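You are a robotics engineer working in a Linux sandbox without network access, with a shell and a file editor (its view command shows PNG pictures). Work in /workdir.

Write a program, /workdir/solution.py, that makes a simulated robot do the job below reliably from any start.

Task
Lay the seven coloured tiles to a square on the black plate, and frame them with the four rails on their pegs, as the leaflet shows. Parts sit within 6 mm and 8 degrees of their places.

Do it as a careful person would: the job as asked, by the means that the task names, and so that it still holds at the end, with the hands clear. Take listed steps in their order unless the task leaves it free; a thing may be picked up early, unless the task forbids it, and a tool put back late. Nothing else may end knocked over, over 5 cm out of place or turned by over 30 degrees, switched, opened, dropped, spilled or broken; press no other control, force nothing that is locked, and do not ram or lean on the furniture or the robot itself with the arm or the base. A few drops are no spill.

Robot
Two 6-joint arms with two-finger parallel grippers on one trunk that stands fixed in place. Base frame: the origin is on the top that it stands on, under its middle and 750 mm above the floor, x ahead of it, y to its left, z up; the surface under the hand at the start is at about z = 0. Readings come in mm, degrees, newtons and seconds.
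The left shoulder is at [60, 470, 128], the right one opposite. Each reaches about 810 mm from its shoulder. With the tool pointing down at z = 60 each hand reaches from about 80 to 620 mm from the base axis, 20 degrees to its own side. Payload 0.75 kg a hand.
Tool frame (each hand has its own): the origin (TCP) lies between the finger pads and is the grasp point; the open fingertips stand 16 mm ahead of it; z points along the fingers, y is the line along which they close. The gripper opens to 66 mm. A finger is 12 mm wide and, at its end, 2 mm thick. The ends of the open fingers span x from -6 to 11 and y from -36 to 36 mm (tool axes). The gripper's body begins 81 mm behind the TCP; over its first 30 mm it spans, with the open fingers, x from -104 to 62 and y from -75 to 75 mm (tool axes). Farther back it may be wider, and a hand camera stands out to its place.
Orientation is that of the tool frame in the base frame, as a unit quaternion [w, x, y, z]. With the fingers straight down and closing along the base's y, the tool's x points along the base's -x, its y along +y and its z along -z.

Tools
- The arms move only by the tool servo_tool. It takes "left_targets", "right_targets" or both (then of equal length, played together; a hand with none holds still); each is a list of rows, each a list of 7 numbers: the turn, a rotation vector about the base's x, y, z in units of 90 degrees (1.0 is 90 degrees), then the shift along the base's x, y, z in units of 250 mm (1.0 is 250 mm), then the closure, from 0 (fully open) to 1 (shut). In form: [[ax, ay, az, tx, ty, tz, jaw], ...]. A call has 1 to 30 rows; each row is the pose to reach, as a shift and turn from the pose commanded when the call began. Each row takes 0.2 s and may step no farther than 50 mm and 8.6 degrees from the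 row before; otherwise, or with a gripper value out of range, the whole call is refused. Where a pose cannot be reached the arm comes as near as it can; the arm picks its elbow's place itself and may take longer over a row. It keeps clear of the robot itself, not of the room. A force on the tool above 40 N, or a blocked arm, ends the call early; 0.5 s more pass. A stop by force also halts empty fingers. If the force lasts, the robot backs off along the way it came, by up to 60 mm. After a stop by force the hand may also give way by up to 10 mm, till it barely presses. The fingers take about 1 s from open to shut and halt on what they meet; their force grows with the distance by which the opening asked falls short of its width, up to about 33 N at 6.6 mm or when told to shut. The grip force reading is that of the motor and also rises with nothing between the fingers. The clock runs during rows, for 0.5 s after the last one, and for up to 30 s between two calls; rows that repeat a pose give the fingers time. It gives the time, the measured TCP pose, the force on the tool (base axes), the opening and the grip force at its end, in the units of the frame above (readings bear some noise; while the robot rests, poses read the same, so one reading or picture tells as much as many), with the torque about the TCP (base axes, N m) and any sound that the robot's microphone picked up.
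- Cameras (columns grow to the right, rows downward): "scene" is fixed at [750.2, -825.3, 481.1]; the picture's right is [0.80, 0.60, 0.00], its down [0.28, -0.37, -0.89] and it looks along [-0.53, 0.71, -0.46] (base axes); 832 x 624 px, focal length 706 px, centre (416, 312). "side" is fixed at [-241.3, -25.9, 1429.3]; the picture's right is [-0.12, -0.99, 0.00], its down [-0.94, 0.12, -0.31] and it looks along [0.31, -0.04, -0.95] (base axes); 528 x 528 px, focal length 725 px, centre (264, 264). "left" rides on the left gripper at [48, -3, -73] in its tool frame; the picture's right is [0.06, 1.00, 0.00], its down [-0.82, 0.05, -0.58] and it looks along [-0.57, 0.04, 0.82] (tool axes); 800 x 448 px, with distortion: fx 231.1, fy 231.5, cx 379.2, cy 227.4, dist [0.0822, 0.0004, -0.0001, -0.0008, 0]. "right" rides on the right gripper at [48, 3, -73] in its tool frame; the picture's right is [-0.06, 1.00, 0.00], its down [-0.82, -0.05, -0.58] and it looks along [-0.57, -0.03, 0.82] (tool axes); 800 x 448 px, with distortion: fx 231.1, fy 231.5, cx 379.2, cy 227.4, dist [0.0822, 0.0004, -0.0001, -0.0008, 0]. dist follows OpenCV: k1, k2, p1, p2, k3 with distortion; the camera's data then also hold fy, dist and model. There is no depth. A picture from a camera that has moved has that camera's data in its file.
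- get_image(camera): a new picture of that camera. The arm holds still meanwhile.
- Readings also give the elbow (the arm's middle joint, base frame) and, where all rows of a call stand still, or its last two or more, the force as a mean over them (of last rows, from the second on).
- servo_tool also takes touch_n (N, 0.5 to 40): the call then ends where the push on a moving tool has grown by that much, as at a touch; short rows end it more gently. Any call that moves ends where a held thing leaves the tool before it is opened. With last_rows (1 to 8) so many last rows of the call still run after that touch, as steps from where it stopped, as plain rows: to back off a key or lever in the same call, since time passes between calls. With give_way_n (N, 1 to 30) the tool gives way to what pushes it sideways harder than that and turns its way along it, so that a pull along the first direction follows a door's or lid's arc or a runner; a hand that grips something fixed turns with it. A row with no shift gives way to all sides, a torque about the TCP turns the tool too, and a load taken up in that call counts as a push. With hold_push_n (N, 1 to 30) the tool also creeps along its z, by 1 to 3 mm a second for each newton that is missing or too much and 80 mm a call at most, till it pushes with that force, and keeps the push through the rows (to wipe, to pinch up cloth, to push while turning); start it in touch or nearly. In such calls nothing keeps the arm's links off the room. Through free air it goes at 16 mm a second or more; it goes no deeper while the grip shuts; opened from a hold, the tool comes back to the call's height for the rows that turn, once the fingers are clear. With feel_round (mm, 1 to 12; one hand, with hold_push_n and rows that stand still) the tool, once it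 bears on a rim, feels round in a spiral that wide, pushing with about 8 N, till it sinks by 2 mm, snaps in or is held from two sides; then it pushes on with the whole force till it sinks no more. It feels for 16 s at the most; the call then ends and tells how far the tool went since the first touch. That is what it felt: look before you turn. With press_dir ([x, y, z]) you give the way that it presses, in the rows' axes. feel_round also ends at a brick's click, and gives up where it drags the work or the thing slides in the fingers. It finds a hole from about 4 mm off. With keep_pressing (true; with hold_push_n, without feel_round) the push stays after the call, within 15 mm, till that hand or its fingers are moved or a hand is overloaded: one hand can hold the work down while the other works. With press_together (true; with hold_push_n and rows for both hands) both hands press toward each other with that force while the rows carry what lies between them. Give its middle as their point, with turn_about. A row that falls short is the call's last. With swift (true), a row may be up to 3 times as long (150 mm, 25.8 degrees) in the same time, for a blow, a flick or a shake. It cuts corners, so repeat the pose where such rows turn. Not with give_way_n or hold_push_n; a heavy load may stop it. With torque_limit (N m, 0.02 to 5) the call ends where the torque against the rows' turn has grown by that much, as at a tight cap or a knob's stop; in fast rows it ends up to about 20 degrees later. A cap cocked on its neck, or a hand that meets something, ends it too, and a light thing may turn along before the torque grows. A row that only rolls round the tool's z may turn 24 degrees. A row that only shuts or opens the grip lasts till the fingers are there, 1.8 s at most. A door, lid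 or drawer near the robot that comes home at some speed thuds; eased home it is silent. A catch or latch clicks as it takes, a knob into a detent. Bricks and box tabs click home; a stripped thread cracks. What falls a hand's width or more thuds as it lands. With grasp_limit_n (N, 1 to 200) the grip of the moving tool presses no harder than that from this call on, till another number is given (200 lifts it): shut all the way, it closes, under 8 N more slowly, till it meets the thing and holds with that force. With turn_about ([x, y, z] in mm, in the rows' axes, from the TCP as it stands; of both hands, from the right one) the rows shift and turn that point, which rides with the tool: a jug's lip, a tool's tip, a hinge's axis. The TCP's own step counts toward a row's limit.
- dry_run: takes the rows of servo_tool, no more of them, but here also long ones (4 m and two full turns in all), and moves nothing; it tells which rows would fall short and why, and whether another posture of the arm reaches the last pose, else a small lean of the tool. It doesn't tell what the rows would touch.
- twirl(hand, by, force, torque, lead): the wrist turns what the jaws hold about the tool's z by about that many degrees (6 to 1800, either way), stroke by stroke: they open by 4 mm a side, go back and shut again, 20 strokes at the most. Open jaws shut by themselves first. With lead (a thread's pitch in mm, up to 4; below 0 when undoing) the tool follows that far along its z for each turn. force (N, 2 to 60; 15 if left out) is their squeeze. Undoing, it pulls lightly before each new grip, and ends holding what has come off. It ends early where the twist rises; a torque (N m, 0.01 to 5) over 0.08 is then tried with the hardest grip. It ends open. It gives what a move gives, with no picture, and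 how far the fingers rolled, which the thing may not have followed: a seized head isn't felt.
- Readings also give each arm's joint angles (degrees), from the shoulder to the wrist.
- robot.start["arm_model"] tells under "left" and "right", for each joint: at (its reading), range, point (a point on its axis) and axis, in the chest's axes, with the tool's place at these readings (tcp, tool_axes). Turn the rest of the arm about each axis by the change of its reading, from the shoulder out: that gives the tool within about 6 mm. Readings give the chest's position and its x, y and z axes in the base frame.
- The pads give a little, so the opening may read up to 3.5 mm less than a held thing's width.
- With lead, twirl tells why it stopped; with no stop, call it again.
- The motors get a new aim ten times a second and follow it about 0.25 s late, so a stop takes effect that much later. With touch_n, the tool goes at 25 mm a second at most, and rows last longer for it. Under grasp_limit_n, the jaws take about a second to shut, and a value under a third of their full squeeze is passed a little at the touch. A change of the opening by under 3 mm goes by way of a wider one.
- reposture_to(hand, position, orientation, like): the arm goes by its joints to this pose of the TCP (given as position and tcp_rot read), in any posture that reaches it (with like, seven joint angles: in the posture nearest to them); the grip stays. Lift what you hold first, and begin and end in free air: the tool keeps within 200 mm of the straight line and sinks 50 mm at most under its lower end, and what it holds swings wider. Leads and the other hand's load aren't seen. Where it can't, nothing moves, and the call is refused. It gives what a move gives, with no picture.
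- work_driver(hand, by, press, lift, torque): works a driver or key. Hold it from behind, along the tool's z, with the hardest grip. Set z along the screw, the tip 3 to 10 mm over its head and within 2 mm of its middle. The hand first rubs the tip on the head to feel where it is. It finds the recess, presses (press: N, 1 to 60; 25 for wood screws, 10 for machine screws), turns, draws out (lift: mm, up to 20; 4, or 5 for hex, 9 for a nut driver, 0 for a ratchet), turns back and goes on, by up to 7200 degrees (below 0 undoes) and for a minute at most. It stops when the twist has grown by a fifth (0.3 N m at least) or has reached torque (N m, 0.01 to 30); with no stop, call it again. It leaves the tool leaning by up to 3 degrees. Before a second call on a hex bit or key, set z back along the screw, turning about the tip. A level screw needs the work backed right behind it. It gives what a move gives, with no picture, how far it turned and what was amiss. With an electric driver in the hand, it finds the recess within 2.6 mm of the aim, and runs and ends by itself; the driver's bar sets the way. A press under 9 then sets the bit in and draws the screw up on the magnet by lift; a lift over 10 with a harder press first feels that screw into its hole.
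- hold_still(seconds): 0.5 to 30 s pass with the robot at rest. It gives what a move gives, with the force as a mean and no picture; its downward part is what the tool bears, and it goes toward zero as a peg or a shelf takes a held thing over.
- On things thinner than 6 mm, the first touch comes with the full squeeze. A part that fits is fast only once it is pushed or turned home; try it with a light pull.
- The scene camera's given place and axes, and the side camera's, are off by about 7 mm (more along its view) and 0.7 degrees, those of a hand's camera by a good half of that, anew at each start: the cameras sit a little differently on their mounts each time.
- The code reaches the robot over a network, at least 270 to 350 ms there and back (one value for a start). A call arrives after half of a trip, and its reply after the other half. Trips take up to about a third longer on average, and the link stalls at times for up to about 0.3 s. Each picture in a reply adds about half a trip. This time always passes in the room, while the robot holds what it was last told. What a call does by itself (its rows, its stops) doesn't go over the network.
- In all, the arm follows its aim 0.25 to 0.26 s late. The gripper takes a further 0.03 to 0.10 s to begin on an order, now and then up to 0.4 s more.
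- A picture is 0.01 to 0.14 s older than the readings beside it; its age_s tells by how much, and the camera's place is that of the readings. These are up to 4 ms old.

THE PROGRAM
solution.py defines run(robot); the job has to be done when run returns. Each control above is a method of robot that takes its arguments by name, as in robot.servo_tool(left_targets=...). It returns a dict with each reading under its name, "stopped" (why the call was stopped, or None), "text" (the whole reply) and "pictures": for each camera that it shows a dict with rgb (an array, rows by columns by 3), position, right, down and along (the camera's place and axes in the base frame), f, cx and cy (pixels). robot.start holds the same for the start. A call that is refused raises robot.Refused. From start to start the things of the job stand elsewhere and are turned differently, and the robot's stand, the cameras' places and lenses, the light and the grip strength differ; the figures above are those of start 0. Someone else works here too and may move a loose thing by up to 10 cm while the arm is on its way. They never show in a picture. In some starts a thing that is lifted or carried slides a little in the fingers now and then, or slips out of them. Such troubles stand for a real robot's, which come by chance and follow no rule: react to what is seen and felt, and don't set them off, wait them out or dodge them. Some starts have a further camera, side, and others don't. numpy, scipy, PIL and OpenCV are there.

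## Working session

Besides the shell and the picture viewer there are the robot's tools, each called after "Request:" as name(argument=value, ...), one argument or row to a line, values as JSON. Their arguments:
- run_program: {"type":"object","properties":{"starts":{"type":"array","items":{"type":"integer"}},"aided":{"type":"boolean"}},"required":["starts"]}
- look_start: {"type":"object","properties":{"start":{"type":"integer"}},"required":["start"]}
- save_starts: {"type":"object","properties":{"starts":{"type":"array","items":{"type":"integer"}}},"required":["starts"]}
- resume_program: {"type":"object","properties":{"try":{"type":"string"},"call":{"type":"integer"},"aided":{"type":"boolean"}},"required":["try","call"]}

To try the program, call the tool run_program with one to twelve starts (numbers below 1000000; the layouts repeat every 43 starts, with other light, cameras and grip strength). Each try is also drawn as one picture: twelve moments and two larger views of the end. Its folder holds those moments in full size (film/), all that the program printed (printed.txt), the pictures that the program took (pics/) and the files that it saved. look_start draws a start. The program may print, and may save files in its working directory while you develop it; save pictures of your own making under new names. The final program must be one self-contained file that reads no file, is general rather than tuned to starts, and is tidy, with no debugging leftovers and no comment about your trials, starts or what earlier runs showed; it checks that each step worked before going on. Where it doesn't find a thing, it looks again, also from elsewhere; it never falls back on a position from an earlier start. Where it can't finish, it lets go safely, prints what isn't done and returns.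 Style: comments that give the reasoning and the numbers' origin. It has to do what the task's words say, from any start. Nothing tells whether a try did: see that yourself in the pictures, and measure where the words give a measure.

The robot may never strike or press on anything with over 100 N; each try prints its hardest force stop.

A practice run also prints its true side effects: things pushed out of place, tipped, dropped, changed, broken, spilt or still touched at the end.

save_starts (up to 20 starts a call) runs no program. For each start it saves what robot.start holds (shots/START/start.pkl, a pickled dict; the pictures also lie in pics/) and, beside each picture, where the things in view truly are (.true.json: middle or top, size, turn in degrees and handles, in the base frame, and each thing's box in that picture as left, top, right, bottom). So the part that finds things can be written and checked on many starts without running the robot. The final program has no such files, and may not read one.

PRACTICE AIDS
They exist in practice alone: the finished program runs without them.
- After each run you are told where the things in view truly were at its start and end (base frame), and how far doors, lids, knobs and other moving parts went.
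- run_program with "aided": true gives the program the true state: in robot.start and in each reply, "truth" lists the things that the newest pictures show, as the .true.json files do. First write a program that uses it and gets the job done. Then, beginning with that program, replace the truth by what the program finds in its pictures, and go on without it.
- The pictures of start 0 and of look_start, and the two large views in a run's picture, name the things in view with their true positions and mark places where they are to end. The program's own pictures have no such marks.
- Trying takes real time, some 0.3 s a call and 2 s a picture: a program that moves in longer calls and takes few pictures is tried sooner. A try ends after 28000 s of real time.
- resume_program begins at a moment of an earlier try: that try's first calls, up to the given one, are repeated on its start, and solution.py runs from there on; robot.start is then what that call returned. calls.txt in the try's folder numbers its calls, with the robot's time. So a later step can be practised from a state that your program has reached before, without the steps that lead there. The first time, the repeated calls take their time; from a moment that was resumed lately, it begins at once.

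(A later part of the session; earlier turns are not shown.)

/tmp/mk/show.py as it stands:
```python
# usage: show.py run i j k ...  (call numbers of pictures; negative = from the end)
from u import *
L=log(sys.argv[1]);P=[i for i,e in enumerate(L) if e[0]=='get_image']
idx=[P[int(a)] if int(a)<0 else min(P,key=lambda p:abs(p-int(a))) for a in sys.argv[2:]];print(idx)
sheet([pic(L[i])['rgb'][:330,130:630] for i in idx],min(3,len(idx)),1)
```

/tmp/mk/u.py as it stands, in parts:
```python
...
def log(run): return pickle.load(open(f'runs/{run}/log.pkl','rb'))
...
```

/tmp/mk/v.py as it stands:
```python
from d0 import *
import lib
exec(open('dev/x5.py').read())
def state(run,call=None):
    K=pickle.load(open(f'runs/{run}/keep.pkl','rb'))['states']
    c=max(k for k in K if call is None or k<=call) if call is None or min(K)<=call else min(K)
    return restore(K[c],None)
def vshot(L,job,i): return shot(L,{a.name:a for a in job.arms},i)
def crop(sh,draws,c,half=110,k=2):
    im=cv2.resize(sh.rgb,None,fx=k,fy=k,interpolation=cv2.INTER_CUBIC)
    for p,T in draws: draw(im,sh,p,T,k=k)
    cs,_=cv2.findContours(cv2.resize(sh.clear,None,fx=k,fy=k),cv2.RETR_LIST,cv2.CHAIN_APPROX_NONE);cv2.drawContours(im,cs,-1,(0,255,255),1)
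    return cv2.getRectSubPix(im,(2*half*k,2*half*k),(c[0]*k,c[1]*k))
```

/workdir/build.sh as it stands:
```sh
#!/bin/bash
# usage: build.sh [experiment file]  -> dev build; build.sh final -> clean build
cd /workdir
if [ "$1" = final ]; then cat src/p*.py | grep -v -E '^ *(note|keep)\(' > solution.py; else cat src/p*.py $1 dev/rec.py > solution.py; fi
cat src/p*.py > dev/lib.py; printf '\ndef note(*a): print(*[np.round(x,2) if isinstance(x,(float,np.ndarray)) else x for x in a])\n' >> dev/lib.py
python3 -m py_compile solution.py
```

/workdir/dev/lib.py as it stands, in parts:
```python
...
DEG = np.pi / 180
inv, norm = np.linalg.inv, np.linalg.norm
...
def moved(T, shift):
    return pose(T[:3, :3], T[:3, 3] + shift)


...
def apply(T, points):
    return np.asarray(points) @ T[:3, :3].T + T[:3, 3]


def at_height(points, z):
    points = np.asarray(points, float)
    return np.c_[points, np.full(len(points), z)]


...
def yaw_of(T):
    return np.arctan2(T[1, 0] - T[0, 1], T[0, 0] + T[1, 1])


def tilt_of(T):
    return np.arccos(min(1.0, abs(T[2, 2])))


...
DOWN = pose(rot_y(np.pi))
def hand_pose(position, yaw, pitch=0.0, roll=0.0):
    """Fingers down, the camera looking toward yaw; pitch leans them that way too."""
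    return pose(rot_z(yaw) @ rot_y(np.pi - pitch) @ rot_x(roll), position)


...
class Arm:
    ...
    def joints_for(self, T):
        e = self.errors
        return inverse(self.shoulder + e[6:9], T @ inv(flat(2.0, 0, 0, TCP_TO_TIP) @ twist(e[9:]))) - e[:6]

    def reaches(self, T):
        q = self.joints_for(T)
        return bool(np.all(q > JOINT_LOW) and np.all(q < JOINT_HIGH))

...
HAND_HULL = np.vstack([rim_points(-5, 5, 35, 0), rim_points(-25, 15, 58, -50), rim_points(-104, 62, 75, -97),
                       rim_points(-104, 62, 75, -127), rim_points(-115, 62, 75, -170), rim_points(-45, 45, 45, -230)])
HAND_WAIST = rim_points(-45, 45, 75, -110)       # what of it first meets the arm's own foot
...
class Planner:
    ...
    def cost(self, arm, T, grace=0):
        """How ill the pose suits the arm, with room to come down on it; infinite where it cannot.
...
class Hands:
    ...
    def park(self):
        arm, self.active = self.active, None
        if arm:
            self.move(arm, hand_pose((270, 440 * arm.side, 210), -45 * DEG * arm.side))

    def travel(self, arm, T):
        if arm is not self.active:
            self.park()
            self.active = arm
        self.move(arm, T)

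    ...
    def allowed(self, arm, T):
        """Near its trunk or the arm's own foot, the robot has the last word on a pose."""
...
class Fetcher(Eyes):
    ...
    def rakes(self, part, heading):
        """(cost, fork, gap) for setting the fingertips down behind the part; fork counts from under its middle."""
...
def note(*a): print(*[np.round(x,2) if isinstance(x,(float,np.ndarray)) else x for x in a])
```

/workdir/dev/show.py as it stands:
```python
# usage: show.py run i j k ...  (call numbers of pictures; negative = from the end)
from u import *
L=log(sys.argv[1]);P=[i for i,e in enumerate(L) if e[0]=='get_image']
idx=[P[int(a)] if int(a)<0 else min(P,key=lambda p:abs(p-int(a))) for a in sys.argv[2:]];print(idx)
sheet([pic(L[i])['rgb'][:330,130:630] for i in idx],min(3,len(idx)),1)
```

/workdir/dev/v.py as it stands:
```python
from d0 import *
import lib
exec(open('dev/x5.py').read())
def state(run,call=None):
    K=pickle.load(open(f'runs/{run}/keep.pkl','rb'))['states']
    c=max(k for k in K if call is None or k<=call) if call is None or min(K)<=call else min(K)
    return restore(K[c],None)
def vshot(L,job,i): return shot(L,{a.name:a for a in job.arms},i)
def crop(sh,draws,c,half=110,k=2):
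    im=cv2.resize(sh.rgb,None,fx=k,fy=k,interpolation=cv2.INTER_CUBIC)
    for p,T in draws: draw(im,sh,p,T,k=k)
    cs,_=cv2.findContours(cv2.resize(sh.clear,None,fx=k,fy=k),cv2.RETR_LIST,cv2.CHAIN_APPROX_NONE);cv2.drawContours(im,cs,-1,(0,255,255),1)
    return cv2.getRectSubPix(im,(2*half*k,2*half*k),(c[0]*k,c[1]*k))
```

```bash
cd /workdir && cat resume.sh dev/t5.py dev/t6.py; grep -E "KEPT|TROUBLE|fetch|relocate|rake" runs/030_start150/notes.txt | head -30 | cut -c1-150; cat dev/w2.py | head -30
```

```text
#!/bin/bash
# usage: resume.sh run call expfile : builds with the state kept at that call
cd /workdir
python3 - "$@" <<'PY'
import sys,pickle,zlib,base64
K=pickle.load(open(f'runs/{sys.argv[1]}/keep.pkl','rb'));c=int(sys.argv[2])
print('kept at',list(K['states']))
s=base64.b64encode(zlib.compress(K['states'][c])).decode()
open('dev/_r.py','w').write(open('dev/x5.py').read()+f"\nimport zlib,base64\nSTATE=zlib.decompress(base64.b64decode('{s}'));BASE={int(sys.argv[4]) if len(sys.argv)>4 else c}\n"
 "def run(robot):\n    KEEP['base']=BASE\n    trial(restore(STATE,robot))\n"+open(sys.argv[3]).read())
PY
./build.sh dev/_r.py
def trial(job):
    for name,what in NAMES:
        part=job.scene.tiles[name]
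        try:
            job.examine(part.middle,85)
            note('effort',float(job.effort(part)))
            if what=='rake': job.draw_out(part,99)
            else: job.relocate(part,99)
            note('effort after',float(job.effort(part)),part.middle)
        except Trouble as e: note('TROUBLE',e); job.recover()
    job.park()
def trial(job):
    robot=job.arms[0].robot
    for a in job.arms:
        a.read(robot.start);a.heading=np.zeros(6);a.settle(1.0)
    arm=min(job.arms,key=lambda a:a.hand[2,3]);job.active=arm
    part=job.scene.tiles[NAME] if NAME in TILES else min([r for r in job.scene.rails if not r.laid],key=lambda r:norm(r.middle[:2]-RAILAT))
    part.lose(arm.hand[:3,3]);job.recover()
    for k in range(3):
        try:
            job.find_all();job.clear_laid();job.inspect();AFTER(job,part);break
        except Trouble as e: note('TROUBLE',e); job.recover()
    note('END',[(p.name,p.laid,None if p.T is None else np.round(p.middle)) for p in job.scene.parts])
    job.park()
[68] KEPT
[69] fetch rail left 1.23 0.0
[71] TROUBLE a rail is no longer where it was
[78] fetch rail left 3.92 1.5
[113] KEPT
[113] relocate rail right 0.0 0.0 to [202.5  55.    0. ] 90.0
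[131] fetch rail left 0.0 0.0
[163] KEPT
[163] KEPT
[188] relocate pink left 8.56 8.12 to [190.  117.5   0. ] 0.0
[198] TROUBLE the fingers did not close on the pink tile
[205] KEPT
[234] relocate pink left 10.08 9.62 to [190.  117.5   0. ] 0.0
[245] TROUBLE the fingers did not close on the pink tile
[252] KEPT
[284] relocate pink left 11.61 11.12 to [190.  117.5   0. ] 0.0
[304] TROUBLE the left hand does not come down where it should
[312] KEPT
[346] relocate pink left 13.11 12.62 to [190.  117.5   0. ] 0.0
[366] TROUBLE the left hand does not come down where it should
[373] KEPT
[409] rake pink left 15.48 38.0 [22.   38.11  4.26] [-20.   -34.64   0.  ]
[414]   raked [-3.21 -8.1   1.21] [-20.   -34.64   0.  ] [5.  5.6 2.3] None
[443] rake pink left 24.2 38.0 [ -0.  -46.    5.1] [ 0. 40.  0.]
[448]   raked [ 2.2  37.55  0.9 ] [ 0. 40.  0.] [ 1.5 -8.7  9.8] None
[473] rake pink left 27.76 38.0 [ -0.   -46.     4.32] [ 0. 40.  0.]
[480]   raked [ 1.8  16.9   0.68] [ 0. 40.  0.] [ 2.4 -6.3  2.2] None
[504] TROUBLE no hand can take the pink tile
[511] KEPT
[528] TROUBLE no hand can take the pink tile
from v import *
import time
job=state(sys.argv[1],int(sys.argv[2]));p=job.scene.tiles[sys.argv[3]]
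Job.allowed=lambda *a:True;Job.rake=lambda *a:None;Job.search=lambda *a:None
t=time.time();print(job.draw_out(p,99),time.time()-t)
```

```bash
cd /workdir && cat dev/top.py | head -30; cat > /tmp/t.py <<'E'
import sys;sys.path.insert(0,'dev')
from v import *
job=state('030_start150',68);p=job.scene.tiles['pink'];print(apply(p.T,at_height(p.outline,0))[:,:2],p.middle,norm(apply(p.T,at_height(p.outline,0))[:,:2]-(60,470),axis=1))
L=log('030_start150')
for i in range(163,190):
    if L[i][0]=='dry_run': print(i,L[i][2]['text'][:330])
E
python3 /tmp/t.py | head -8; python3 dev/show.py 030_start150 165 167 190
```

```text
# usage: top.py run call... : rectified top views of the plate with the model's outlines
from v import *
run=sys.argv[1];L=log(run);P=[i for i,e in enumerate(L) if e[0]=='get_image'];ims=[]
for a in sys.argv[2:]:
    i=max(p for p in P if p<=int(a));job=state(run,i);sh=vshot(L,job,i)
    T=job.scene.anchor
    T=fit_plate(sh,T,spread(4,0.6,0.15,1.5),(12,8,4,2))[0]
    g=np.stack(np.meshgrid(np.arange(100,-100,-.4),np.arange(100,-100,-.4),indexing='ij'),-1)
    im=sh.colours(sh.project(apply(T,np.dstack([g,np.full(g.shape[:2],19.)]))));im=np.uint8(im).copy()
    a=int((100-64.4)/.4);cv2.rectangle(im,(a,a),(500-a,500-a),(255,255,255),1)
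    cv2.putText(im,str(i),(5,20),0,.7,(255,255,255),2);ims.append(im)
sheet(ims,min(3,len(ims)),1)
[[191.84 479.43]
 [157.09 396.6 ]
 [239.92 361.85]] [196.32 412.64   3.77] [132.18 121.71 209.93]
171 left hand would fall short: row 3, 4, 5, 6, 7, 8, 9, 10, 11, 12 (row 3: the arm would meet the robot's body; short by 4.0 mm and 1.0 degrees; no clear posture reaches the last pose from here; it does with the tool turned by [-6.0, 12.0, 6.0] degrees about the base axes)
172 left hand would fall short: row 5, 6, 7, 8, 9, 10, 11, 12, 13, 14, 15, 16, 17, 18 (row 5: joint 6 at its end (1 is at the shoulder); short by 8.0 mm and 106.0 degrees; no clear posture reaches the last pose from here; it does with the tool turned by [-12.0, 25.0, 12.0] degrees about the base axes)
173 left hand would fall short: row 3, 4, 5, 6, 7, 8, 9, 10, 11, 12 (row 3: the arm would meet the robot's body; short by 4.0 mm and 1.0 degrees; no clear posture reaches the last pose from here; it does with the tool turned by [-6.0, 12.0, 6.0] degrees about the base axes)
174 left hand would fall short: row 3, 4, 5, 6, 7, 8, 9, 10, 11, 12 (row 3: the arm would meet the robot's body; short by 4.0 mm and 1.0 degrees; no clear posture reaches the last pose from here; it does with the tool turned by [-6.0, 12.0, 6.0] degrees about the base axes)
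175 left hand would fall short: row 5, 6, 7, 8, 9, 10, 11, 12, 13, 14, 15, 16, 17, 18 (row 5: joint 6 at its end (1 is at the shoulder); short by 8.0 mm and 106.0 degrees; no clear posture reaches the last pose from here; it does with the tool turned by [-12.0, 25.0, 12.0] degrees about the base axes)
[163, 167, 190]
```

View /workdir/v/a.png

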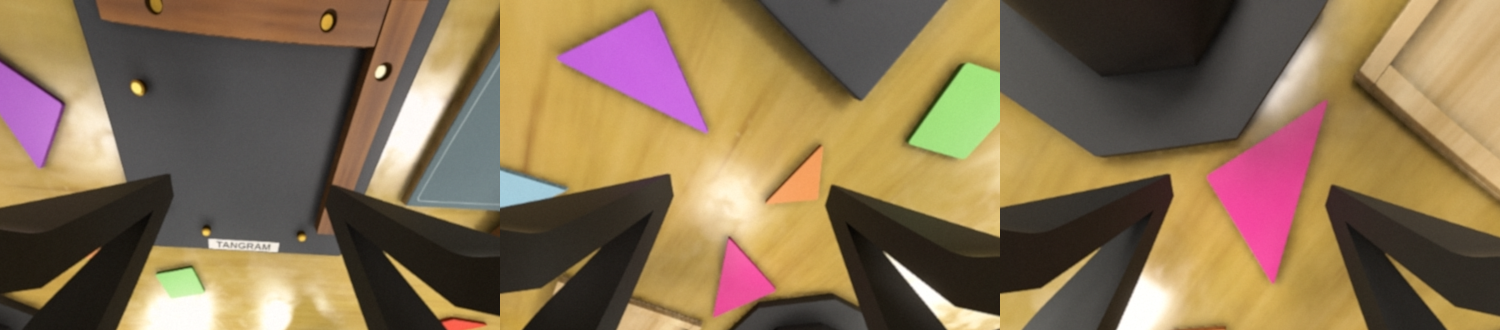

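```bash
cd /workdir && cat > dev/t7.py <<'E'
def trial(job):
    p=job.scene.tiles['pink'];arm=job.arms[0];job.travel(arm,hand_pose((290,330,90),-30*DEG))
    def test(tag,T):
        q=arm.joints_for(T)/DEG;c=job.planner.cost(arm,T)
        if not arm.reaches(T): note(tag,'no reach',q);return
        ok=job.allowed(arm,T);t=REC.log[-1][2]['text']
        note(tag,float(c),ok,q,'waist',float(norm(apply(T,HAND_WAIST)[:,:2]-arm.shoulder[:2],axis=1).min()),'low',float(apply(T,HAND_HULL[80:])[:,2].min()),'' if ok else t[t.find('('):][:75])
    for g in [g for g in p.grasps if g.cost<0.1]:
        for pitch in (-45,-38,-32,-25,-12,0,12,25,32,38,45):
            H=p.T@g.hand;test(f'grasp {yaw_of(H@DOWN)/DEG:.0f} {pitch}',hand_pose(H[:3,3]+(0,0,3),yaw_of(H@DOWN),pitch*DEG))
    for heading in (-45,-23,0,22,45,67):
        for b,f,gap in job.rakes(p,heading*DEG):
            T=moved(f,p.middle*(1,1,0))
            if norm(apply(T,HAND_WAIST)[:,:2]-arm.shoulder[:2],axis=1).min()>70: test(f'rake {heading} {gap} yaw {yaw_of(T@DOWN)/DEG:.0f} tilt {tilt_of(T)/DEG:.0f} r {norm(T[:2,3]-arm.shoulder[:2]):.0f}',T)
    job.park()
E
./resume.sh 030_start150 68 dev/t7.py >/dev/null; cat /tmp/a0 /tmp/a1 | sort -n | tail -5 | grep -c TROUBLE
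```

```text
0
```

Request:
resume_program(
  try="030_start150",
  call=68,
)

```text
start 150: the program ran to its end; ended at 150 s after 57 calls; force stops 0; side effects: none; picture: runs/035_start150/film.png
truly, at the start (base frame, mm): frame rail middle [275.0, -113.0, 14.0], turned -3.0 degrees; frame rail middle [149.0, 52.0, 6.0], turned -99.0 degrees; frame rail middle [395.0, -98.0, 16.0], turned -79.0 degrees; frame rail middle [473.0, -197.0, 16.0], turned -70.0 degrees; large triangle tile middle [215.0, 417.0, 3.0], turned -119.0 degrees; large triangle tile middle [425.0, 407.0, 3.0], turned 140.0 degrees; small triangle tile middle [207.0, -183.0, 3.0], turned -19.0 degrees; small triangle tile middle [230.0, 284.0, 3.0], turned 33.0 degrees; parallelogram tile middle [109.0, -145.0, 3.0], turned 32.0 degrees; medium triangle tile middle [343.0, 281.0, 3.0], turned -87.0 degrees; square tile middle [166.0, 196.0, 3.0], turned -73.0 degrees; rail board middle [390.0, -110.0, 5.0], turned -90.0 degrees; frame plate middle [330.0, 125.0, 11.0], turned -90.0 degrees; colour reader middle [300.0, -325.0, 14.0], turned -90.0 degrees; colour reader switch middle [335.0, -367.0, 33.0], turned to -12.0 degrees (shut -12.0, open 12.0); read button middle [266.0, -367.0, 34.0], slid to -0.0 (shut 0.0, open 3.0)
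truly, at the end (base frame, mm): frame rail middle [275.0, -113.0, 14.0], turned -3.0 degrees; frame rail middle [149.0, 52.0, 6.0], turned -99.0 degrees; frame rail middle [395.0, -98.0, 16.0], turned -79.0 degrees; frame rail middle [473.0, -197.0, 16.0], turned -70.0 degrees; large triangle tile middle [215.0, 417.0, 3.0], turned -119.0 degrees; large triangle tile middle [425.0, 407.0, 3.0], turned 140.0 degrees; small triangle tile middle [207.0, -183.0, 3.0], turned -19.0 degrees; small triangle tile middle [230.0, 284.0, 3.0], turned 33.0 degrees; parallelogram tile middle [109.0, -145.0, 3.0], turned 32.0 degrees; medium triangle tile middle [343.0, 281.0, 3.0], turned -87.0 degrees; square tile middle [166.0, 196.0, 3.0], turned -73.0 degrees; read button middle [266.0, -367.0, 34.0], slid to -0.0 (shut 0.0, open 3.0); timer start button middle [230.0, -489.0, 28.0], slid to -0.0 (shut 0.0, open 3.0); colour reader switch middle [335.0, -367.0, 33.0], turned to -12.0 degrees (shut -12.0, open 12.0); puzzle timer middle [245.0, -510.0, 11.0], turned -90.0 degrees; colour reader middle [300.0, -325.0, 14.0], turned -90.0 degrees
truly, parts that move: colour reader switch turns from -12 (shut) to 12 (open) degrees: -12 at the start, -12 to -12 on the way, -12 at the end; read button slides from 0 (shut) to 3 (open) mm: -0 at the start, -0 to -0 on the way, -0 at the end; timer start button slides from 0 (shut) to 3 (open) mm: -0 at the start, -0 to -0 on the way, -0 at the end; turntable switch turns from -12 (shut) to 12 (open) degrees: -12 at the start, -12 to -12 on the way, -12 at the end
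```

```bash
cd /workdir && ls runs | tail -5 && cat runs/035_start150/notes.txt | cut -c1-220 | head -120; cat dev/t7.py
```

```text
034_start32
034_start37
034_start39
034_start41
035_start150
[1] move left [290. 330.  90.] -30.0 1 miss [ 2.12 -0.24 -0.7 ] None
[2] grasp -68 -45 inf True [-47.2   11.4  136.64  12.67  75.24   9.35] waist 151.88 low 1.13 
[3] grasp -68 -38 inf False [-45.73   5.55 139.95  12.01  70.65  11.22] waist 138.31 low 18.48 (row 5: the arm would meet the robot's body; short by 11.0 mm and 0.0 degre
[4] grasp -68 -32 0.1 False [-44.14   0.48 142.86  11.26  66.71  13.25] waist 126.31 low 33.23 (row 5: the arm would meet the robot's body; short by 11.0 mm and 0.0 degre
[5] grasp -68 -25 1.0 False [-41.81  -5.48 146.29  10.04  62.14  16.3 ] waist 112.07 low 50.04 (row 4: the arm would meet the robot's body; short by 11.0 mm and 0.0 degre
[6] grasp -68 -12 6.16 False [-35.52 -16.51 152.71   6.04  53.88  25.06] waist 85.75 low 79.33 (row 4: the arm would meet the robot's body; short by 12.0 mm and 0.0 degre
[7] grasp -68 0 inf False [-26.09 -26.09 158.47  -1.63  47.17  39.52] waist 62.75 low 103.08 (row 3: the arm would meet the robot's body; short by 7.0 mm and 1.0 degree
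[8] grasp -68 12 inf False [-10.99 -33.54 163.72 -16.01  43.46  64.47] waist 42.47 low 88.07 (row 3: the arm would meet the robot's body; short by 7.0 mm and 1.0 degree
[9] grasp -68 25 inf False [ 12.94 -35.07 168.23 -35.94  47.11 102.18] waist 26.05 low 67.79 (row 3: the arm would meet the robot's body; short by 9.0 mm and 2.0 degree
[10] grasp -68 32 inf False [ 27.09 -31.15 169.8  -43.62  51.74 122.21] waist 21.05 low 55.48 (row 4: the arm would meet the robot's body; short by 11.0 mm and 3.0 degre
[11] grasp -68 38 inf False [ 38.15 -24.94 170.51 -47.51  55.45 137.47] waist 19.44 low 44.34 (row 4: the arm would meet the robot's body; short by 14.0 mm and 3.0 degre
[12] grasp -68 45 inf False [ 48.82 -15.19 170.5  -49.65  58.53 152.63] waist 19.43 low 30.83 (row 4: the arm would meet the robot's body; short by 23.0 mm and 6.0 degre
[13] grasp 112 -45 inf False [ 50.86 -12.3  170.2  -49.17  57.57 -24.54] waist 19.43 low 1.13 (row 9: the arm would meet the robot's body; short by 30.0 mm and 23.0 degr
[14] grasp 112 -38 inf False [ 40.92 -22.42 170.44 -47.05  55.04 -39.17] waist 19.44 low 18.48 (row 9: the arm would meet the robot's body; short by 25.0 mm and 19.0 degr
[15] grasp 112 -32 inf False [ 30.43 -29.26 169.92 -43.38  51.9  -54.04] waist 21.05 low 33.23 (row 9: the arm would meet the robot's body; short by 21.0 mm and 15.0 degr
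[16] grasp 112 -25 inf False [ 16.62 -34.1  168.55 -36.15  47.74 -73.8 ] waist 26.05 low 50.04 (row 9: the arm would meet the robot's body; short by 18.0 mm and 13.0 degr
[17] grasp 112 -12 inf False [  -7.9   -34.01  164.3   -16.66   44.05 -112.02] waist 42.47 low 79.33 (row 9: the arm would meet the robot's body; short by 12.0 mm and 9.0 degre
[18] grasp 112 0 inf False [ -23.99  -27.21  159.18   -1.93   47.59 -138.18] waist 62.75 low 103.08 (row 9: the arm would meet the robot's body; short by 8.0 mm and 6.0 degree
[19] grasp 112 12 6.96 False [ -34.13  -17.87  153.48    6.04   54.29 -153.51] waist 85.75 low 88.07 (row 9: the arm would meet the robot's body; short by 5.0 mm and 3.0 degree
[20] grasp 112 25 2.06 False [ -40.9    -6.92  147.09   10.16   62.57 -162.81] waist 112.07 low 67.79 (row 10: the arm would meet the robot's body; short by 15.0 mm and 1.0 degr
[21] grasp 112 32 inf False [ -43.4    -0.96  143.65   11.4    67.16 -166.03] waist 126.31 low 55.48 (row 10: the arm would meet the robot's body; short by 15.0 mm and 2.0 degr
[21] grasp 112 38 no reach [ -45.09    4.11  140.73   12.16   71.11 -168.18]
[21] grasp 112 45 no reach [ -46.67    9.97  137.4    12.81   75.72 -170.15]
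[22] rake -45 20.0 yaw -45 tilt 25 r 104 4.75 False [-27.44 -10.22 152.09   6.27  62.01  10.27] waist 93.75 low 48.08 (row 3: the arm would meet the robot's body; short by 31.0 mm and 4.0 degre
[23] rake -45 20.0 yaw -45 tilt 38 r 104 inf False [-30.42   1.94 145.64   7.36  69.45   6.51] waist 120.29 low 17.49 (row 3: the arm would meet the robot's body; short by 30.0 mm and 5.0 degre
[23] rake -45 20.0 yaw 135 tilt 25 r 104 no reach [ -26.61  -11.91  152.92    6.38   62.68 -168.92]
[23] rake -45 20.0 yaw 135 tilt 38 r 104 no reach [ -29.86    0.33  146.45    7.48   70.07 -172.97]
[24] rake -23 20.0 yaw -23 tilt 12 r 107 6.71 False [-22.34 -21.15 157.29  -1.69  55.48  -1.44] waist 85.75 low 76.3 (row 2: the arm would meet the robot's body; short by 9.0 mm and 1.0 degree
[25] rake -23 20.0 yaw -23 tilt 25 r 107 1.37 False [-22.33  -8.29 150.05  -1.7   62.86  -1.41] waist 112.6 low 48.08 (row 3: the arm would meet the robot's body; short by 9.0 mm and 1.0 degree
[26] rake -23 20.0 yaw -23 tilt 38 r 107 inf False [-22.33   3.63 143.17  -1.71  70.82  -1.39] waist 139.16 low 17.49 (row 3: the arm would meet the robot's body; short by 10.0 mm and 2.0 degre
[26] rake -23 20.0 yaw 157 tilt 12 r 108 no reach [ -21.98  -22.8   158.11   -1.8    56.17 -181.02]
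[26] rake -23 20.0 yaw 157 tilt 25 r 107 no reach [ -22.05  -10.01  151.01   -1.76   63.48 -181.13]
[26] rake -23 20.0 yaw 157 tilt 38 r 107 no reach [ -22.1     2.03  144.07   -1.74   71.38 -181.2 ]
[27] rake 0 20.0 yaw 0 tilt 25 r 104 5.05 False [-17.08 -10.37 152.24 -10.08  61.96 -13.69] waist 92.06 low 48.08 (row 4: the arm would meet the robot's body; short by 32.0 mm and 7.0 degre
[28] rake 0 20.0 yaw 0 tilt 38 r 104 inf False [-13.93   1.8  145.84 -11.24  69.34  -9.68] waist 118.61 low 17.49 (row 4: the arm would meet the robot's body; short by 32.0 mm and 8.0 degre
[29] rake 0 20.0 yaw 180 tilt 25 r 104 inf False [-17.27 -11.99 153.   -10.25  62.62 166.1 ] waist 93.06 low 65.83 (row 7: the arm would meet the robot's body; short by 15.0 mm and 10.0 degr
[29] rake 0 20.0 yaw 180 tilt 38 r 104 no reach [-13.97   0.25 146.55 -11.37  70.   170.21]
[30] rake 22 20.0 yaw 22 tilt 25 r 120 inf False [-11.5  -10.98 152.86 -17.6   59.83 -24.98] waist 71.84 low 48.08 (row 5: the arm would meet the robot's body; short by 28.0 mm and 9.0 degre
[31] rake 22 20.0 yaw 22 tilt 38 r 120 inf False [ -5.5    0.72 147.36 -20.05  67.18 -17.09] waist 96.7 low 17.49 (row 5: the arm would meet the robot's body; short by 26.0 mm and 10.0 degr
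[32] rake 22 20.0 yaw -158 tilt 25 r 121 inf False [-12.15 -12.54 153.54 -17.86  60.37 154.35] waist 72.75 low 65.83 (row 7: the arm would meet the robot's body; short by 30.0 mm and 19.0 degr
[33] rake 22 20.0 yaw -158 tilt 38 r 120 4.75 False [ -5.93  -0.97 148.2  -20.35  67.73 162.44] waist 96.7 low 43.35 (row 7: the arm would meet the robot's body; short by 28.0 mm and 18.0 degr
[34] rake 45 20.0 yaw 45 tilt 38 r 137 inf False [  1.71  -2.8  152.1  -30.34  62.8  -24.84] waist 73.26 low 17.49 (row 6: the arm would meet the robot's body; short by 15.0 mm and 7.0 degre
[35] rake 45 20.0 yaw -135 tilt 38 r 137 inf False [  0.83  -4.54 152.77 -30.74  63.32 154.19] waist 73.26 low 43.35 (row 6: the arm would meet the robot's body; short by 19.0 mm and 12.0 degr
[36] rake 67 20.0 yaw 67 tilt 0 r 153 inf False [ -36.01  -22.76  157.28   -1.9    45.1  -104.98] waist 72.98 low 99.01 (row 7: the arm would meet the robot's body; short by 6.0 mm and 3.0 degree
[37] rake 67 20.0 yaw 67 tilt 12 r 153 inf False [ -50.68  -18.44  154.78   11.83   49.82 -129.05] waist 74.94 low 85.04 (row 7: the arm would meet the robot's body; short by 6.0 mm and 3.0 degree
[38] rake 67 20.0 yaw 67 tilt 12 r 153 inf False [-19.36 -22.71 158.42 -18.56  45.8  -76.57] waist 72.9 low 76.3 (row 7: the arm would meet the robot's body; short by 6.0 mm and 3.0 degree
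[39] rake 67 20.0 yaw 67 tilt 25 r 153 6.62 False [ -62.58  -10.14  151.14   20.46   57.37 -146.69] waist 84.75 low 65.83 (row 7: the arm would meet the robot's body; short by 6.0 mm and 3.0 degree
[40] rake 67 20.0 yaw 67 tilt 25 r 153 inf False [ -2.4  -16.69 158.15 -32.15  51.39 -49.66] waist 72.93 low 48.08 (row 7: the arm would meet the robot's body; short by 7.0 mm and 4.0 degree
[41] rake 67 20.0 yaw 67 tilt 38 r 152 3.88 False [ -70.65   -0.    146.9    24.73   65.38 -157.83] waist 100.23 low 43.35 (row 7: the arm would meet the robot's body; short by 7.0 mm and 5.0 degree
[42] rake 67 20.0 yaw 67 tilt 38 r 153 inf False [ 10.33  -6.22 156.33 -39.01  58.46 -30.81] waist 72.9 low 17.49 (row 7: the arm would meet the robot's body; short by 10.0 mm and 6.0 degre
[43] rake 67 20.0 yaw -113 tilt 0 r 153 inf False [-38.16 -22.64 157.19  -1.66  44.94  72.7 ] waist 72.94 low 99.01 (row 5: the arm would meet the robot's body; short by 7.0 mm and 3.0 degree
[44] rake 67 20.0 yaw -113 tilt 12 r 153 inf False [-21.49 -23.33 158.48 -18.41  45.71 101.13] waist 72.9 low 85.04 (row 5: the arm would meet the robot's body; short by 7.0 mm and 3.0 degree
[45] rake 67 20.0 yaw -113 tilt 12 r 153 inf False [-52.47 -17.72 154.58  11.91  49.56  49.06] waist 74.71 low 76.3 (row 5: the arm would meet the robot's body; short by 7.0 mm and 3.0 degree
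[46] rake 67 20.0 yaw -113 tilt 25 r 153 inf False [ -4.38 -18.07 158.43 -32.41  51.48 128.27] waist 72.93 low 65.83 (row 5: the arm would meet the robot's body; short by 7.0 mm and 3.0 degree
[47] rake 67 20.0 yaw -113 tilt 25 r 153 6.05 False [-64.1   -8.91 150.72  20.28  57.    31.77] waist 84.75 low 48.08 (row 5: the arm would meet the robot's body; short by 6.0 mm and 2.0 degree
[48] rake 67 20.0 yaw -113 tilt 38 r 153 inf False [  9.03  -7.99 156.81 -39.43  58.88 147.71] waist 72.9 low 43.35 (row 5: the arm would meet the robot's body; short by 9.0 mm and 5.0 degree
[49] rake 67 20.0 yaw -113 tilt 38 r 152 inf False [-71.72   1.4  146.4   24.47  64.89  21.07] waist 100.23 low 17.49 (row 5: the arm would meet the robot's body; short by 6.0 mm and 3.0 degree
[50] rake 67 0.0 yaw 157 tilt 0 r 152 inf False [-36.31 -23.67 157.91  -1.87  45.22 164.7 ] waist 103.1 low 99.01 (row 16: the arm would meet the robot's body; short by 4.0 mm and 0.0 degre
[50] rake 67 0.0 yaw 157 tilt 12 r 152 no reach [-33.08 -13.43 150.38  -4.59  54.34 169.72]
[51] rake 67 0.0 yaw 157 tilt 12 r 152 inf False [-42.18 -34.58 165.34   4.71  37.58 154.07] waist 81.27 low 76.3 (row 10: the arm would meet the robot's body; short by 15.0 mm and 0.0 degr
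[51] rake 67 0.0 yaw 157 tilt 25 r 152 no reach [-30.99  -2.56 142.53  -5.9   64.31 172.52]
[51] rake 67 0.0 yaw 157 tilt 38 r 152 no reach [-29.69   8.03 135.12  -6.57  74.14 174.08]
[52] rake 67 0.0 yaw -23 tilt 0 r 152 3.75 True [-36.06 -22.06 156.77  -1.69  44.93 -15.17] waist 103.1 low 99.01 
[53] rake 67 0.0 yaw -23 tilt 12 r 152 inf False [-41.51 -32.91 164.18   4.73  37.2  -25.33] waist 81.27 low 85.04 (row 5: the arm would meet the robot's body; short by 13.0 mm and 0.0 degre
[54] rake 67 0.0 yaw -23 tilt 12 r 152 0.87 True [-33.   -11.87 149.27  -4.41  54.06 -10.29] waist 126.92 low 76.3 
[55] rake 67 0.0 yaw -23 tilt 25 r 152 0.0 True [-30.99  -1.05 141.47  -5.76  64.01  -7.52] waist 153.74 low 48.08 
[56] rake 67 0.0 yaw -23 tilt 38 r 152 inf True [-29.74   9.49 134.13  -6.45  73.83  -5.96] waist 180.28 low 17.49 
[57] move left [270. 440. 210.] -45.0 1 miss [-0.61 -0.44  1.97] None
[57] real 33.37 cpu 0.6
def trial(job):
    p=job.scene.tiles['pink'];arm=job.arms[0];job.travel(arm,hand_pose((290,330,90),-30*DEG))
    def test(tag,T):
        q=arm.joints_for(T)/DEG;c=job.planner.cost(arm,T)
        if not arm.reaches(T): note(tag,'no reach',q);return
        ok=job.allowed(arm,T);t=REC.log[-1][2]['text']
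        note(tag,float(c),ok,q,'waist',float(norm(apply(T,HAND_WAIST)[:,:2]-arm.shoulder[:2],axis=1).min()),'low',float(apply(T,HAND_HULL[80:])[:,2].min()),'' if ok else t[t.find('('):][:75])
    for g in [g for g in p.grasps if g.cost<0.1]:
        for pitch in (-45,-38,-32,-25,-12,0,12,25,32,38,45):
            H=p.T@g.hand;test(f'grasp {yaw_of(H@DOWN)/DEG:.0f} {pitch}',hand_pose(H[:3,3]+(0,0,3),yaw_of(H@DOWN),pitch*DEG))
    for heading in (-45,-23,0,22,45,67):
        for b,f,gap in job.rakes(p,heading*DEG):
            T=moved(f,p.middle*(1,1,0))
            if norm(apply(T,HAND_WAIST)[:,:2]-arm.shoulder[:2],axis=1).min()>70: test(f'rake {heading} {gap} yaw {yaw_of(T@DOWN)/DEG:.0f} tilt {tilt_of(T)/DEG:.0f} r {norm(T[:2,3]-arm.shoulder[:2]):.0f}',T)
    job.park()
```

```bash
cd /workdir && wc -l src/* && cat src/p7_reach.py
```

```text
   205 src/p1_geometry.py
   179 src/p2_camera.py
   181 src/p3_arm.py
   174 src/p4_plate.py
   157 src/p5_parts.py
   288 src/p6_scene.py
   172 src/p7_reach.py
   285 src/p8_hands.py
   186 src/p9_eyes.py
   218 src/pa_fetch.py
   304 src/pb_job.py
  2349 total


# ------------------------------------------------------- room for the hand

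TRAVEL_HEIGHT = 62.0        # of the fingertips: over every part and switch, yet a short fall for a part that slips
POLE = Body(ring(36, 8), 1500, np.eye(4))


def cheapest(ways):
    """The ways that are possible at all, in the order of their cost, which each has in first place."""
    return sorted((way for way in ways if way[0] < np.inf), key=lambda way: way[0])


def rim_points(x0, x1, half, z):
    corners = box(x0, x1, -half, half)
    k = np.arange(0, 1, 0.1)[:, None, None]
    return at_height((corners + k * (np.roll(corners, -1, axis=0) - corners)).reshape(-1, 2), z)


# The open fingers, and the gripper's body as the task gives it, in the hand frame.
HAND_HULL = np.vstack([rim_points(-5, 5, 35, 0), rim_points(-25, 15, 58, -50), rim_points(-104, 62, 75, -97),
                       rim_points(-104, 62, 75, -127), rim_points(-115, 62, 75, -170), rim_points(-45, 45, 45, -230)])
HAND_WAIST = rim_points(-45, 45, 75, -110)       # what of it first meets the arm's own foot


def finger_room(T, gaps, bodies, shifts=np.zeros(2), sides=(-1, 1)):
    """Least distance of the fingers from low things, while the opening is anywhere between the two gaps."""
    room = np.full(shifts.shape[:-1], 20.0)
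    for side in sides:
        def section(h):
            outline = box(-TIP_HALF - 0.36 * h, TIP_HALF + 0.2 * h, gaps[0] / 2, gaps[1] / 2 + finger_thickness(h))
            return apply(T, at_height(outline * (1, side), -h))
        tip = section(0)
        for body in bodies:
            depth = body.top - tip[:, 2].min()
            if depth > -3 and norm(body.T[:2, 3] - T[:2, 3]) < 220:
                beside = gap_between(hull(np.vstack([tip, section(max(depth, 0))])), body.footprint, shifts)
                # Passing over a thing is as good as passing beside it, with a smaller margin.
                room = np.minimum(room, np.maximum(beside, -3 * depth if depth < 0 else -np.inf))
    return room


def finger_thickness(height):
    return 1.6 + 0.45 * height


class Grasp:
    """A way to hold a part, with the hand's pose in the part's frame once the fingers have closed.

    Before that it stands at approach, and each finger has play to spare. cost rates it for taking the
    part, clumsiness for laying it; where that is infinite, it only gets a part out of an awkward spot.
    """

    def __init__(self, hand, approach, width, play, cost, clumsiness=np.inf):
        self.hand, self.approach, self.width, self.cost, self.clumsiness = hand, approach, width, cost, clumsiness
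        self.opening = min(OPEN, width + 2 * play)

    def aligned(self, grip):
        """The nearest pose in the hand that flat pads allow: slid along them, or turned between them."""
        return twist(twist_of(grip @ self.hand) * (1, 0, 1, 0, 1, 0)) @ inv(self.hand)

    def doubt(self, slide, swing):
        """Covariance of the held part's pose, in its own axes, if it may have slid and swung so far."""
        R, p = self.hand[:3, :3], self.hand[:3, 3]
        change = np.block([[R, np.cross(p, R.T).T], [np.zeros((3, 3)), R]])
        return change @ np.diag([slide, 0.5, slide, 0.5 * DEG, swing * DEG, 0.6 * DEG]) ** 2 @ change.T


def grasps_of(part):
    """Across the longest side and through the centre of area: a triangle's tip meets the other pad."""
    lengths = norm(np.roll(part.outline, -1, axis=0) - part.outline, axis=1)
    across = normals(part.outline)[lengths > lengths.max() - 1][:max(1, part.folds // 2)]
    slides = {"rail": (0, 20, -20, 40, -40), "green": (0, 9, -9), "red": (0, 7, -7)}.get(part.name, (0,))
    grasps = []
    for n, slide, pitch in product(np.vstack([across, -across]), slides, (0, 12, -12, 25, -25)):
        extent = part.corners[:, :2] @ n
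        along, width = np.array([n[1], -n[0]]), np.ptp(extent)
        if part.is_rail:
            # The tips stay above the tiles beside it. Off its middle or at a slant, a rail is hard to aim.
            place, height, clumsiness = slide, 7.0, (slide / 20) ** 2 + 1.5 * (pitch / 12) ** 2
        elif pitch:
            # Only the lower corner of a slanted fingertip gets beside a tile: that goes low and to the middle.
            place, height, clumsiness = slide + 0.12 * pitch, 0.6, np.inf
        else:
            place, height, clumsiness = slide, 1.8, 0.0
        middle = n * (extent.max() + extent.min()) / 2 + place * along
        hand = hand_pose((*middle, height + TIP_HALF * abs(np.sin(pitch * DEG))),
                         np.arctan2(along[1], along[0]), pitch * DEG)
        cost = abs(slide) / 20 + abs(pitch) / 8
        grasps += [Grasp(hand, hand, width, 5.5, cost, clumsiness), Grasp(hand, hand, width, 2.2, cost + 1.5, clumsiness)]
        for sign in (1, -1):
            # Off-centre, one finger first draws the part toward the other; askew, they turn it.
            shift = min(15, (OPEN - width) / 2 - 4)
            if shift > 5:
                grasps.append(Grasp(hand, hand @ flat(0, sign * shift), width, shift + 4, cost + 2))
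            if part.is_rail:
                grasps.append(Grasp(hand, part.rolled(np.eye(4), sign * 20 * DEG) @ hand, width, 8, cost + 1))
                upright = part.rolled(np.eye(4), sign * np.pi / 2) @ raised(hand, 2)
                grasps.append(Grasp(upright, upright, RAIL_HEIGHT, 6, cost))
            elif width < 60:
                askew = pose(rot_z(sign * 11 * DEG) @ hand[:3, :3], hand[:3, 3])
                grasps.append(Grasp(hand, askew, width, 6.5, cost + 3))
        if not part.is_rail:
            grasps.append(Grasp(raised(hand, 1.2), raised(hand, 1.2), width, 4, cost + 2))
    return grasps


class Planner:
    """Chooses poses and paths that the arms reach without meeting the leaflet, the trunk or themselves."""

    def __init__(self, scene):
        self.scene = scene

    def clearance(self, arm, T, load=np.zeros((0, 3))):
        """Distance of the hand, its load and the forearm from the leaflet and the trunk."""
        wrist = apply(T, (0, 0, -WRIST_TO_TCP - TCP_TO_TIP))
        forearm = wrist + np.outer((50, 100, 150), unit(arm.shoulder - wrist))
        points = apply(T, np.vstack([HAND_HULL, load]))
        return min(min(body.beyond(points).max(axis=1).min(), body.beyond(forearm).max(axis=1).min() - 45)
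                   for body in (POLE, self.scene.leaflet) if body.T is not None)

    def cost(self, arm, T, grace=0):
        """How ill the pose suits the arm, with room to come down on it; infinite where it cannot.

        grace (mm or degrees) lets a chosen pose stand when a closer look has shifted it a little.
        """
        if T[2, 2] > -0.69 or norm(T[:2, 3] - arm.shoulder[:2]) > 690 or not arm.reaches(raised(T, 55 - 10 * grace)):
            return np.inf
        q = arm.joints_for(T)
        spare = np.minimum(q - JOINT_LOW, JOINT_HIGH - q) / DEG
        clearance = self.clearance(arm, T)
        foot = norm(apply(T, HAND_WAIST)[:, :2] - arm.shoulder[:2], axis=1).min()
        if min(spare.min() - 4, clearance - 7, foot - 84, apply(T, HAND_HULL[80:])[:, 2].min() - 28) < -grace:
            return np.inf
        return 3 * ramp(spare[2], 30, 5) + ramp(spare[5], 40, 4) + 4 * ramp(clearance, 35, 5) \
            + 5 * ramp(foot, 115, 85) + 5 * ramp(abs(T[2, 1]), 0.15, 0.7)

    def route(self, arm, A, B, load):
        """Corners of the shortest clear way from A to B, round the leaflet and the trunk."""
        def brought(T, x, y, swing):
            """T at another place: turned as before, or swung along with the arm, which spares the wrist."""
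            place = np.array([x, y, T[2, 3]])
            return pose(rot_z(swing * (arm.bearing(place) - arm.bearing(T[:3, 3]))) @ T[:3, :3], place)

        def upright(T):
            return hand_pose(T[:3, 3], yaw_of(T @ DOWN))

        # A leaning hand swings its wrist about as it turns, which may be out of reach.
        ways = [[B], [upright(A), B], [upright(B), B], [upright(A), upright(B), B]]
        for x, swing in product((180, 240, 300, 360), (0, 1)):
            out, back = (brought(T, x, T[1, 3], swing) for T in (A, B))
            ways += [[brought(T, x, (A[1, 3] + B[1, 3]) / 2, swing), B] for T in (A, B)]
            ways += [[out, B], [back, B], [out, back, B]]
        ways.sort(key=lambda way: sum(norm(a[:3, 3] - b[:3, 3]) + 20 for a, b in zip([A] + way, way)))

        def margins(T):
            """From the leaflet and the trunk, from the arm's own foot, and from its full stretch."""
            return np.array([self.clearance(arm, T, load), norm(T[:2, 3] - arm.shoulder[:2]) - 190,
                             30 + 10 * (arm.joints_for(T)[2] - JOINT_LOW[2]) / DEG])

        # On the way, no margin may get smaller than 30 mm, or than it is at either end.
        wanted = np.min([np.full(3, 30), margins(A), margins(B)], axis=0) - 2
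        least = []
        for way in ways:
            least.append(np.min([margins(T) for a, b in zip([A] + way, way) for T in arm.line(a, b, 20)], axis=0))
            if np.all(least[-1] >= wanted):
                return way
        best = np.min(least - wanted, axis=1).argmax()
        note("route", least[best], wanted)
        if np.any(least[best] < np.minimum(wanted, 5) - 2):
            raise Trouble(f"no clear way for the {arm.name} hand")
        return ways[best]
```

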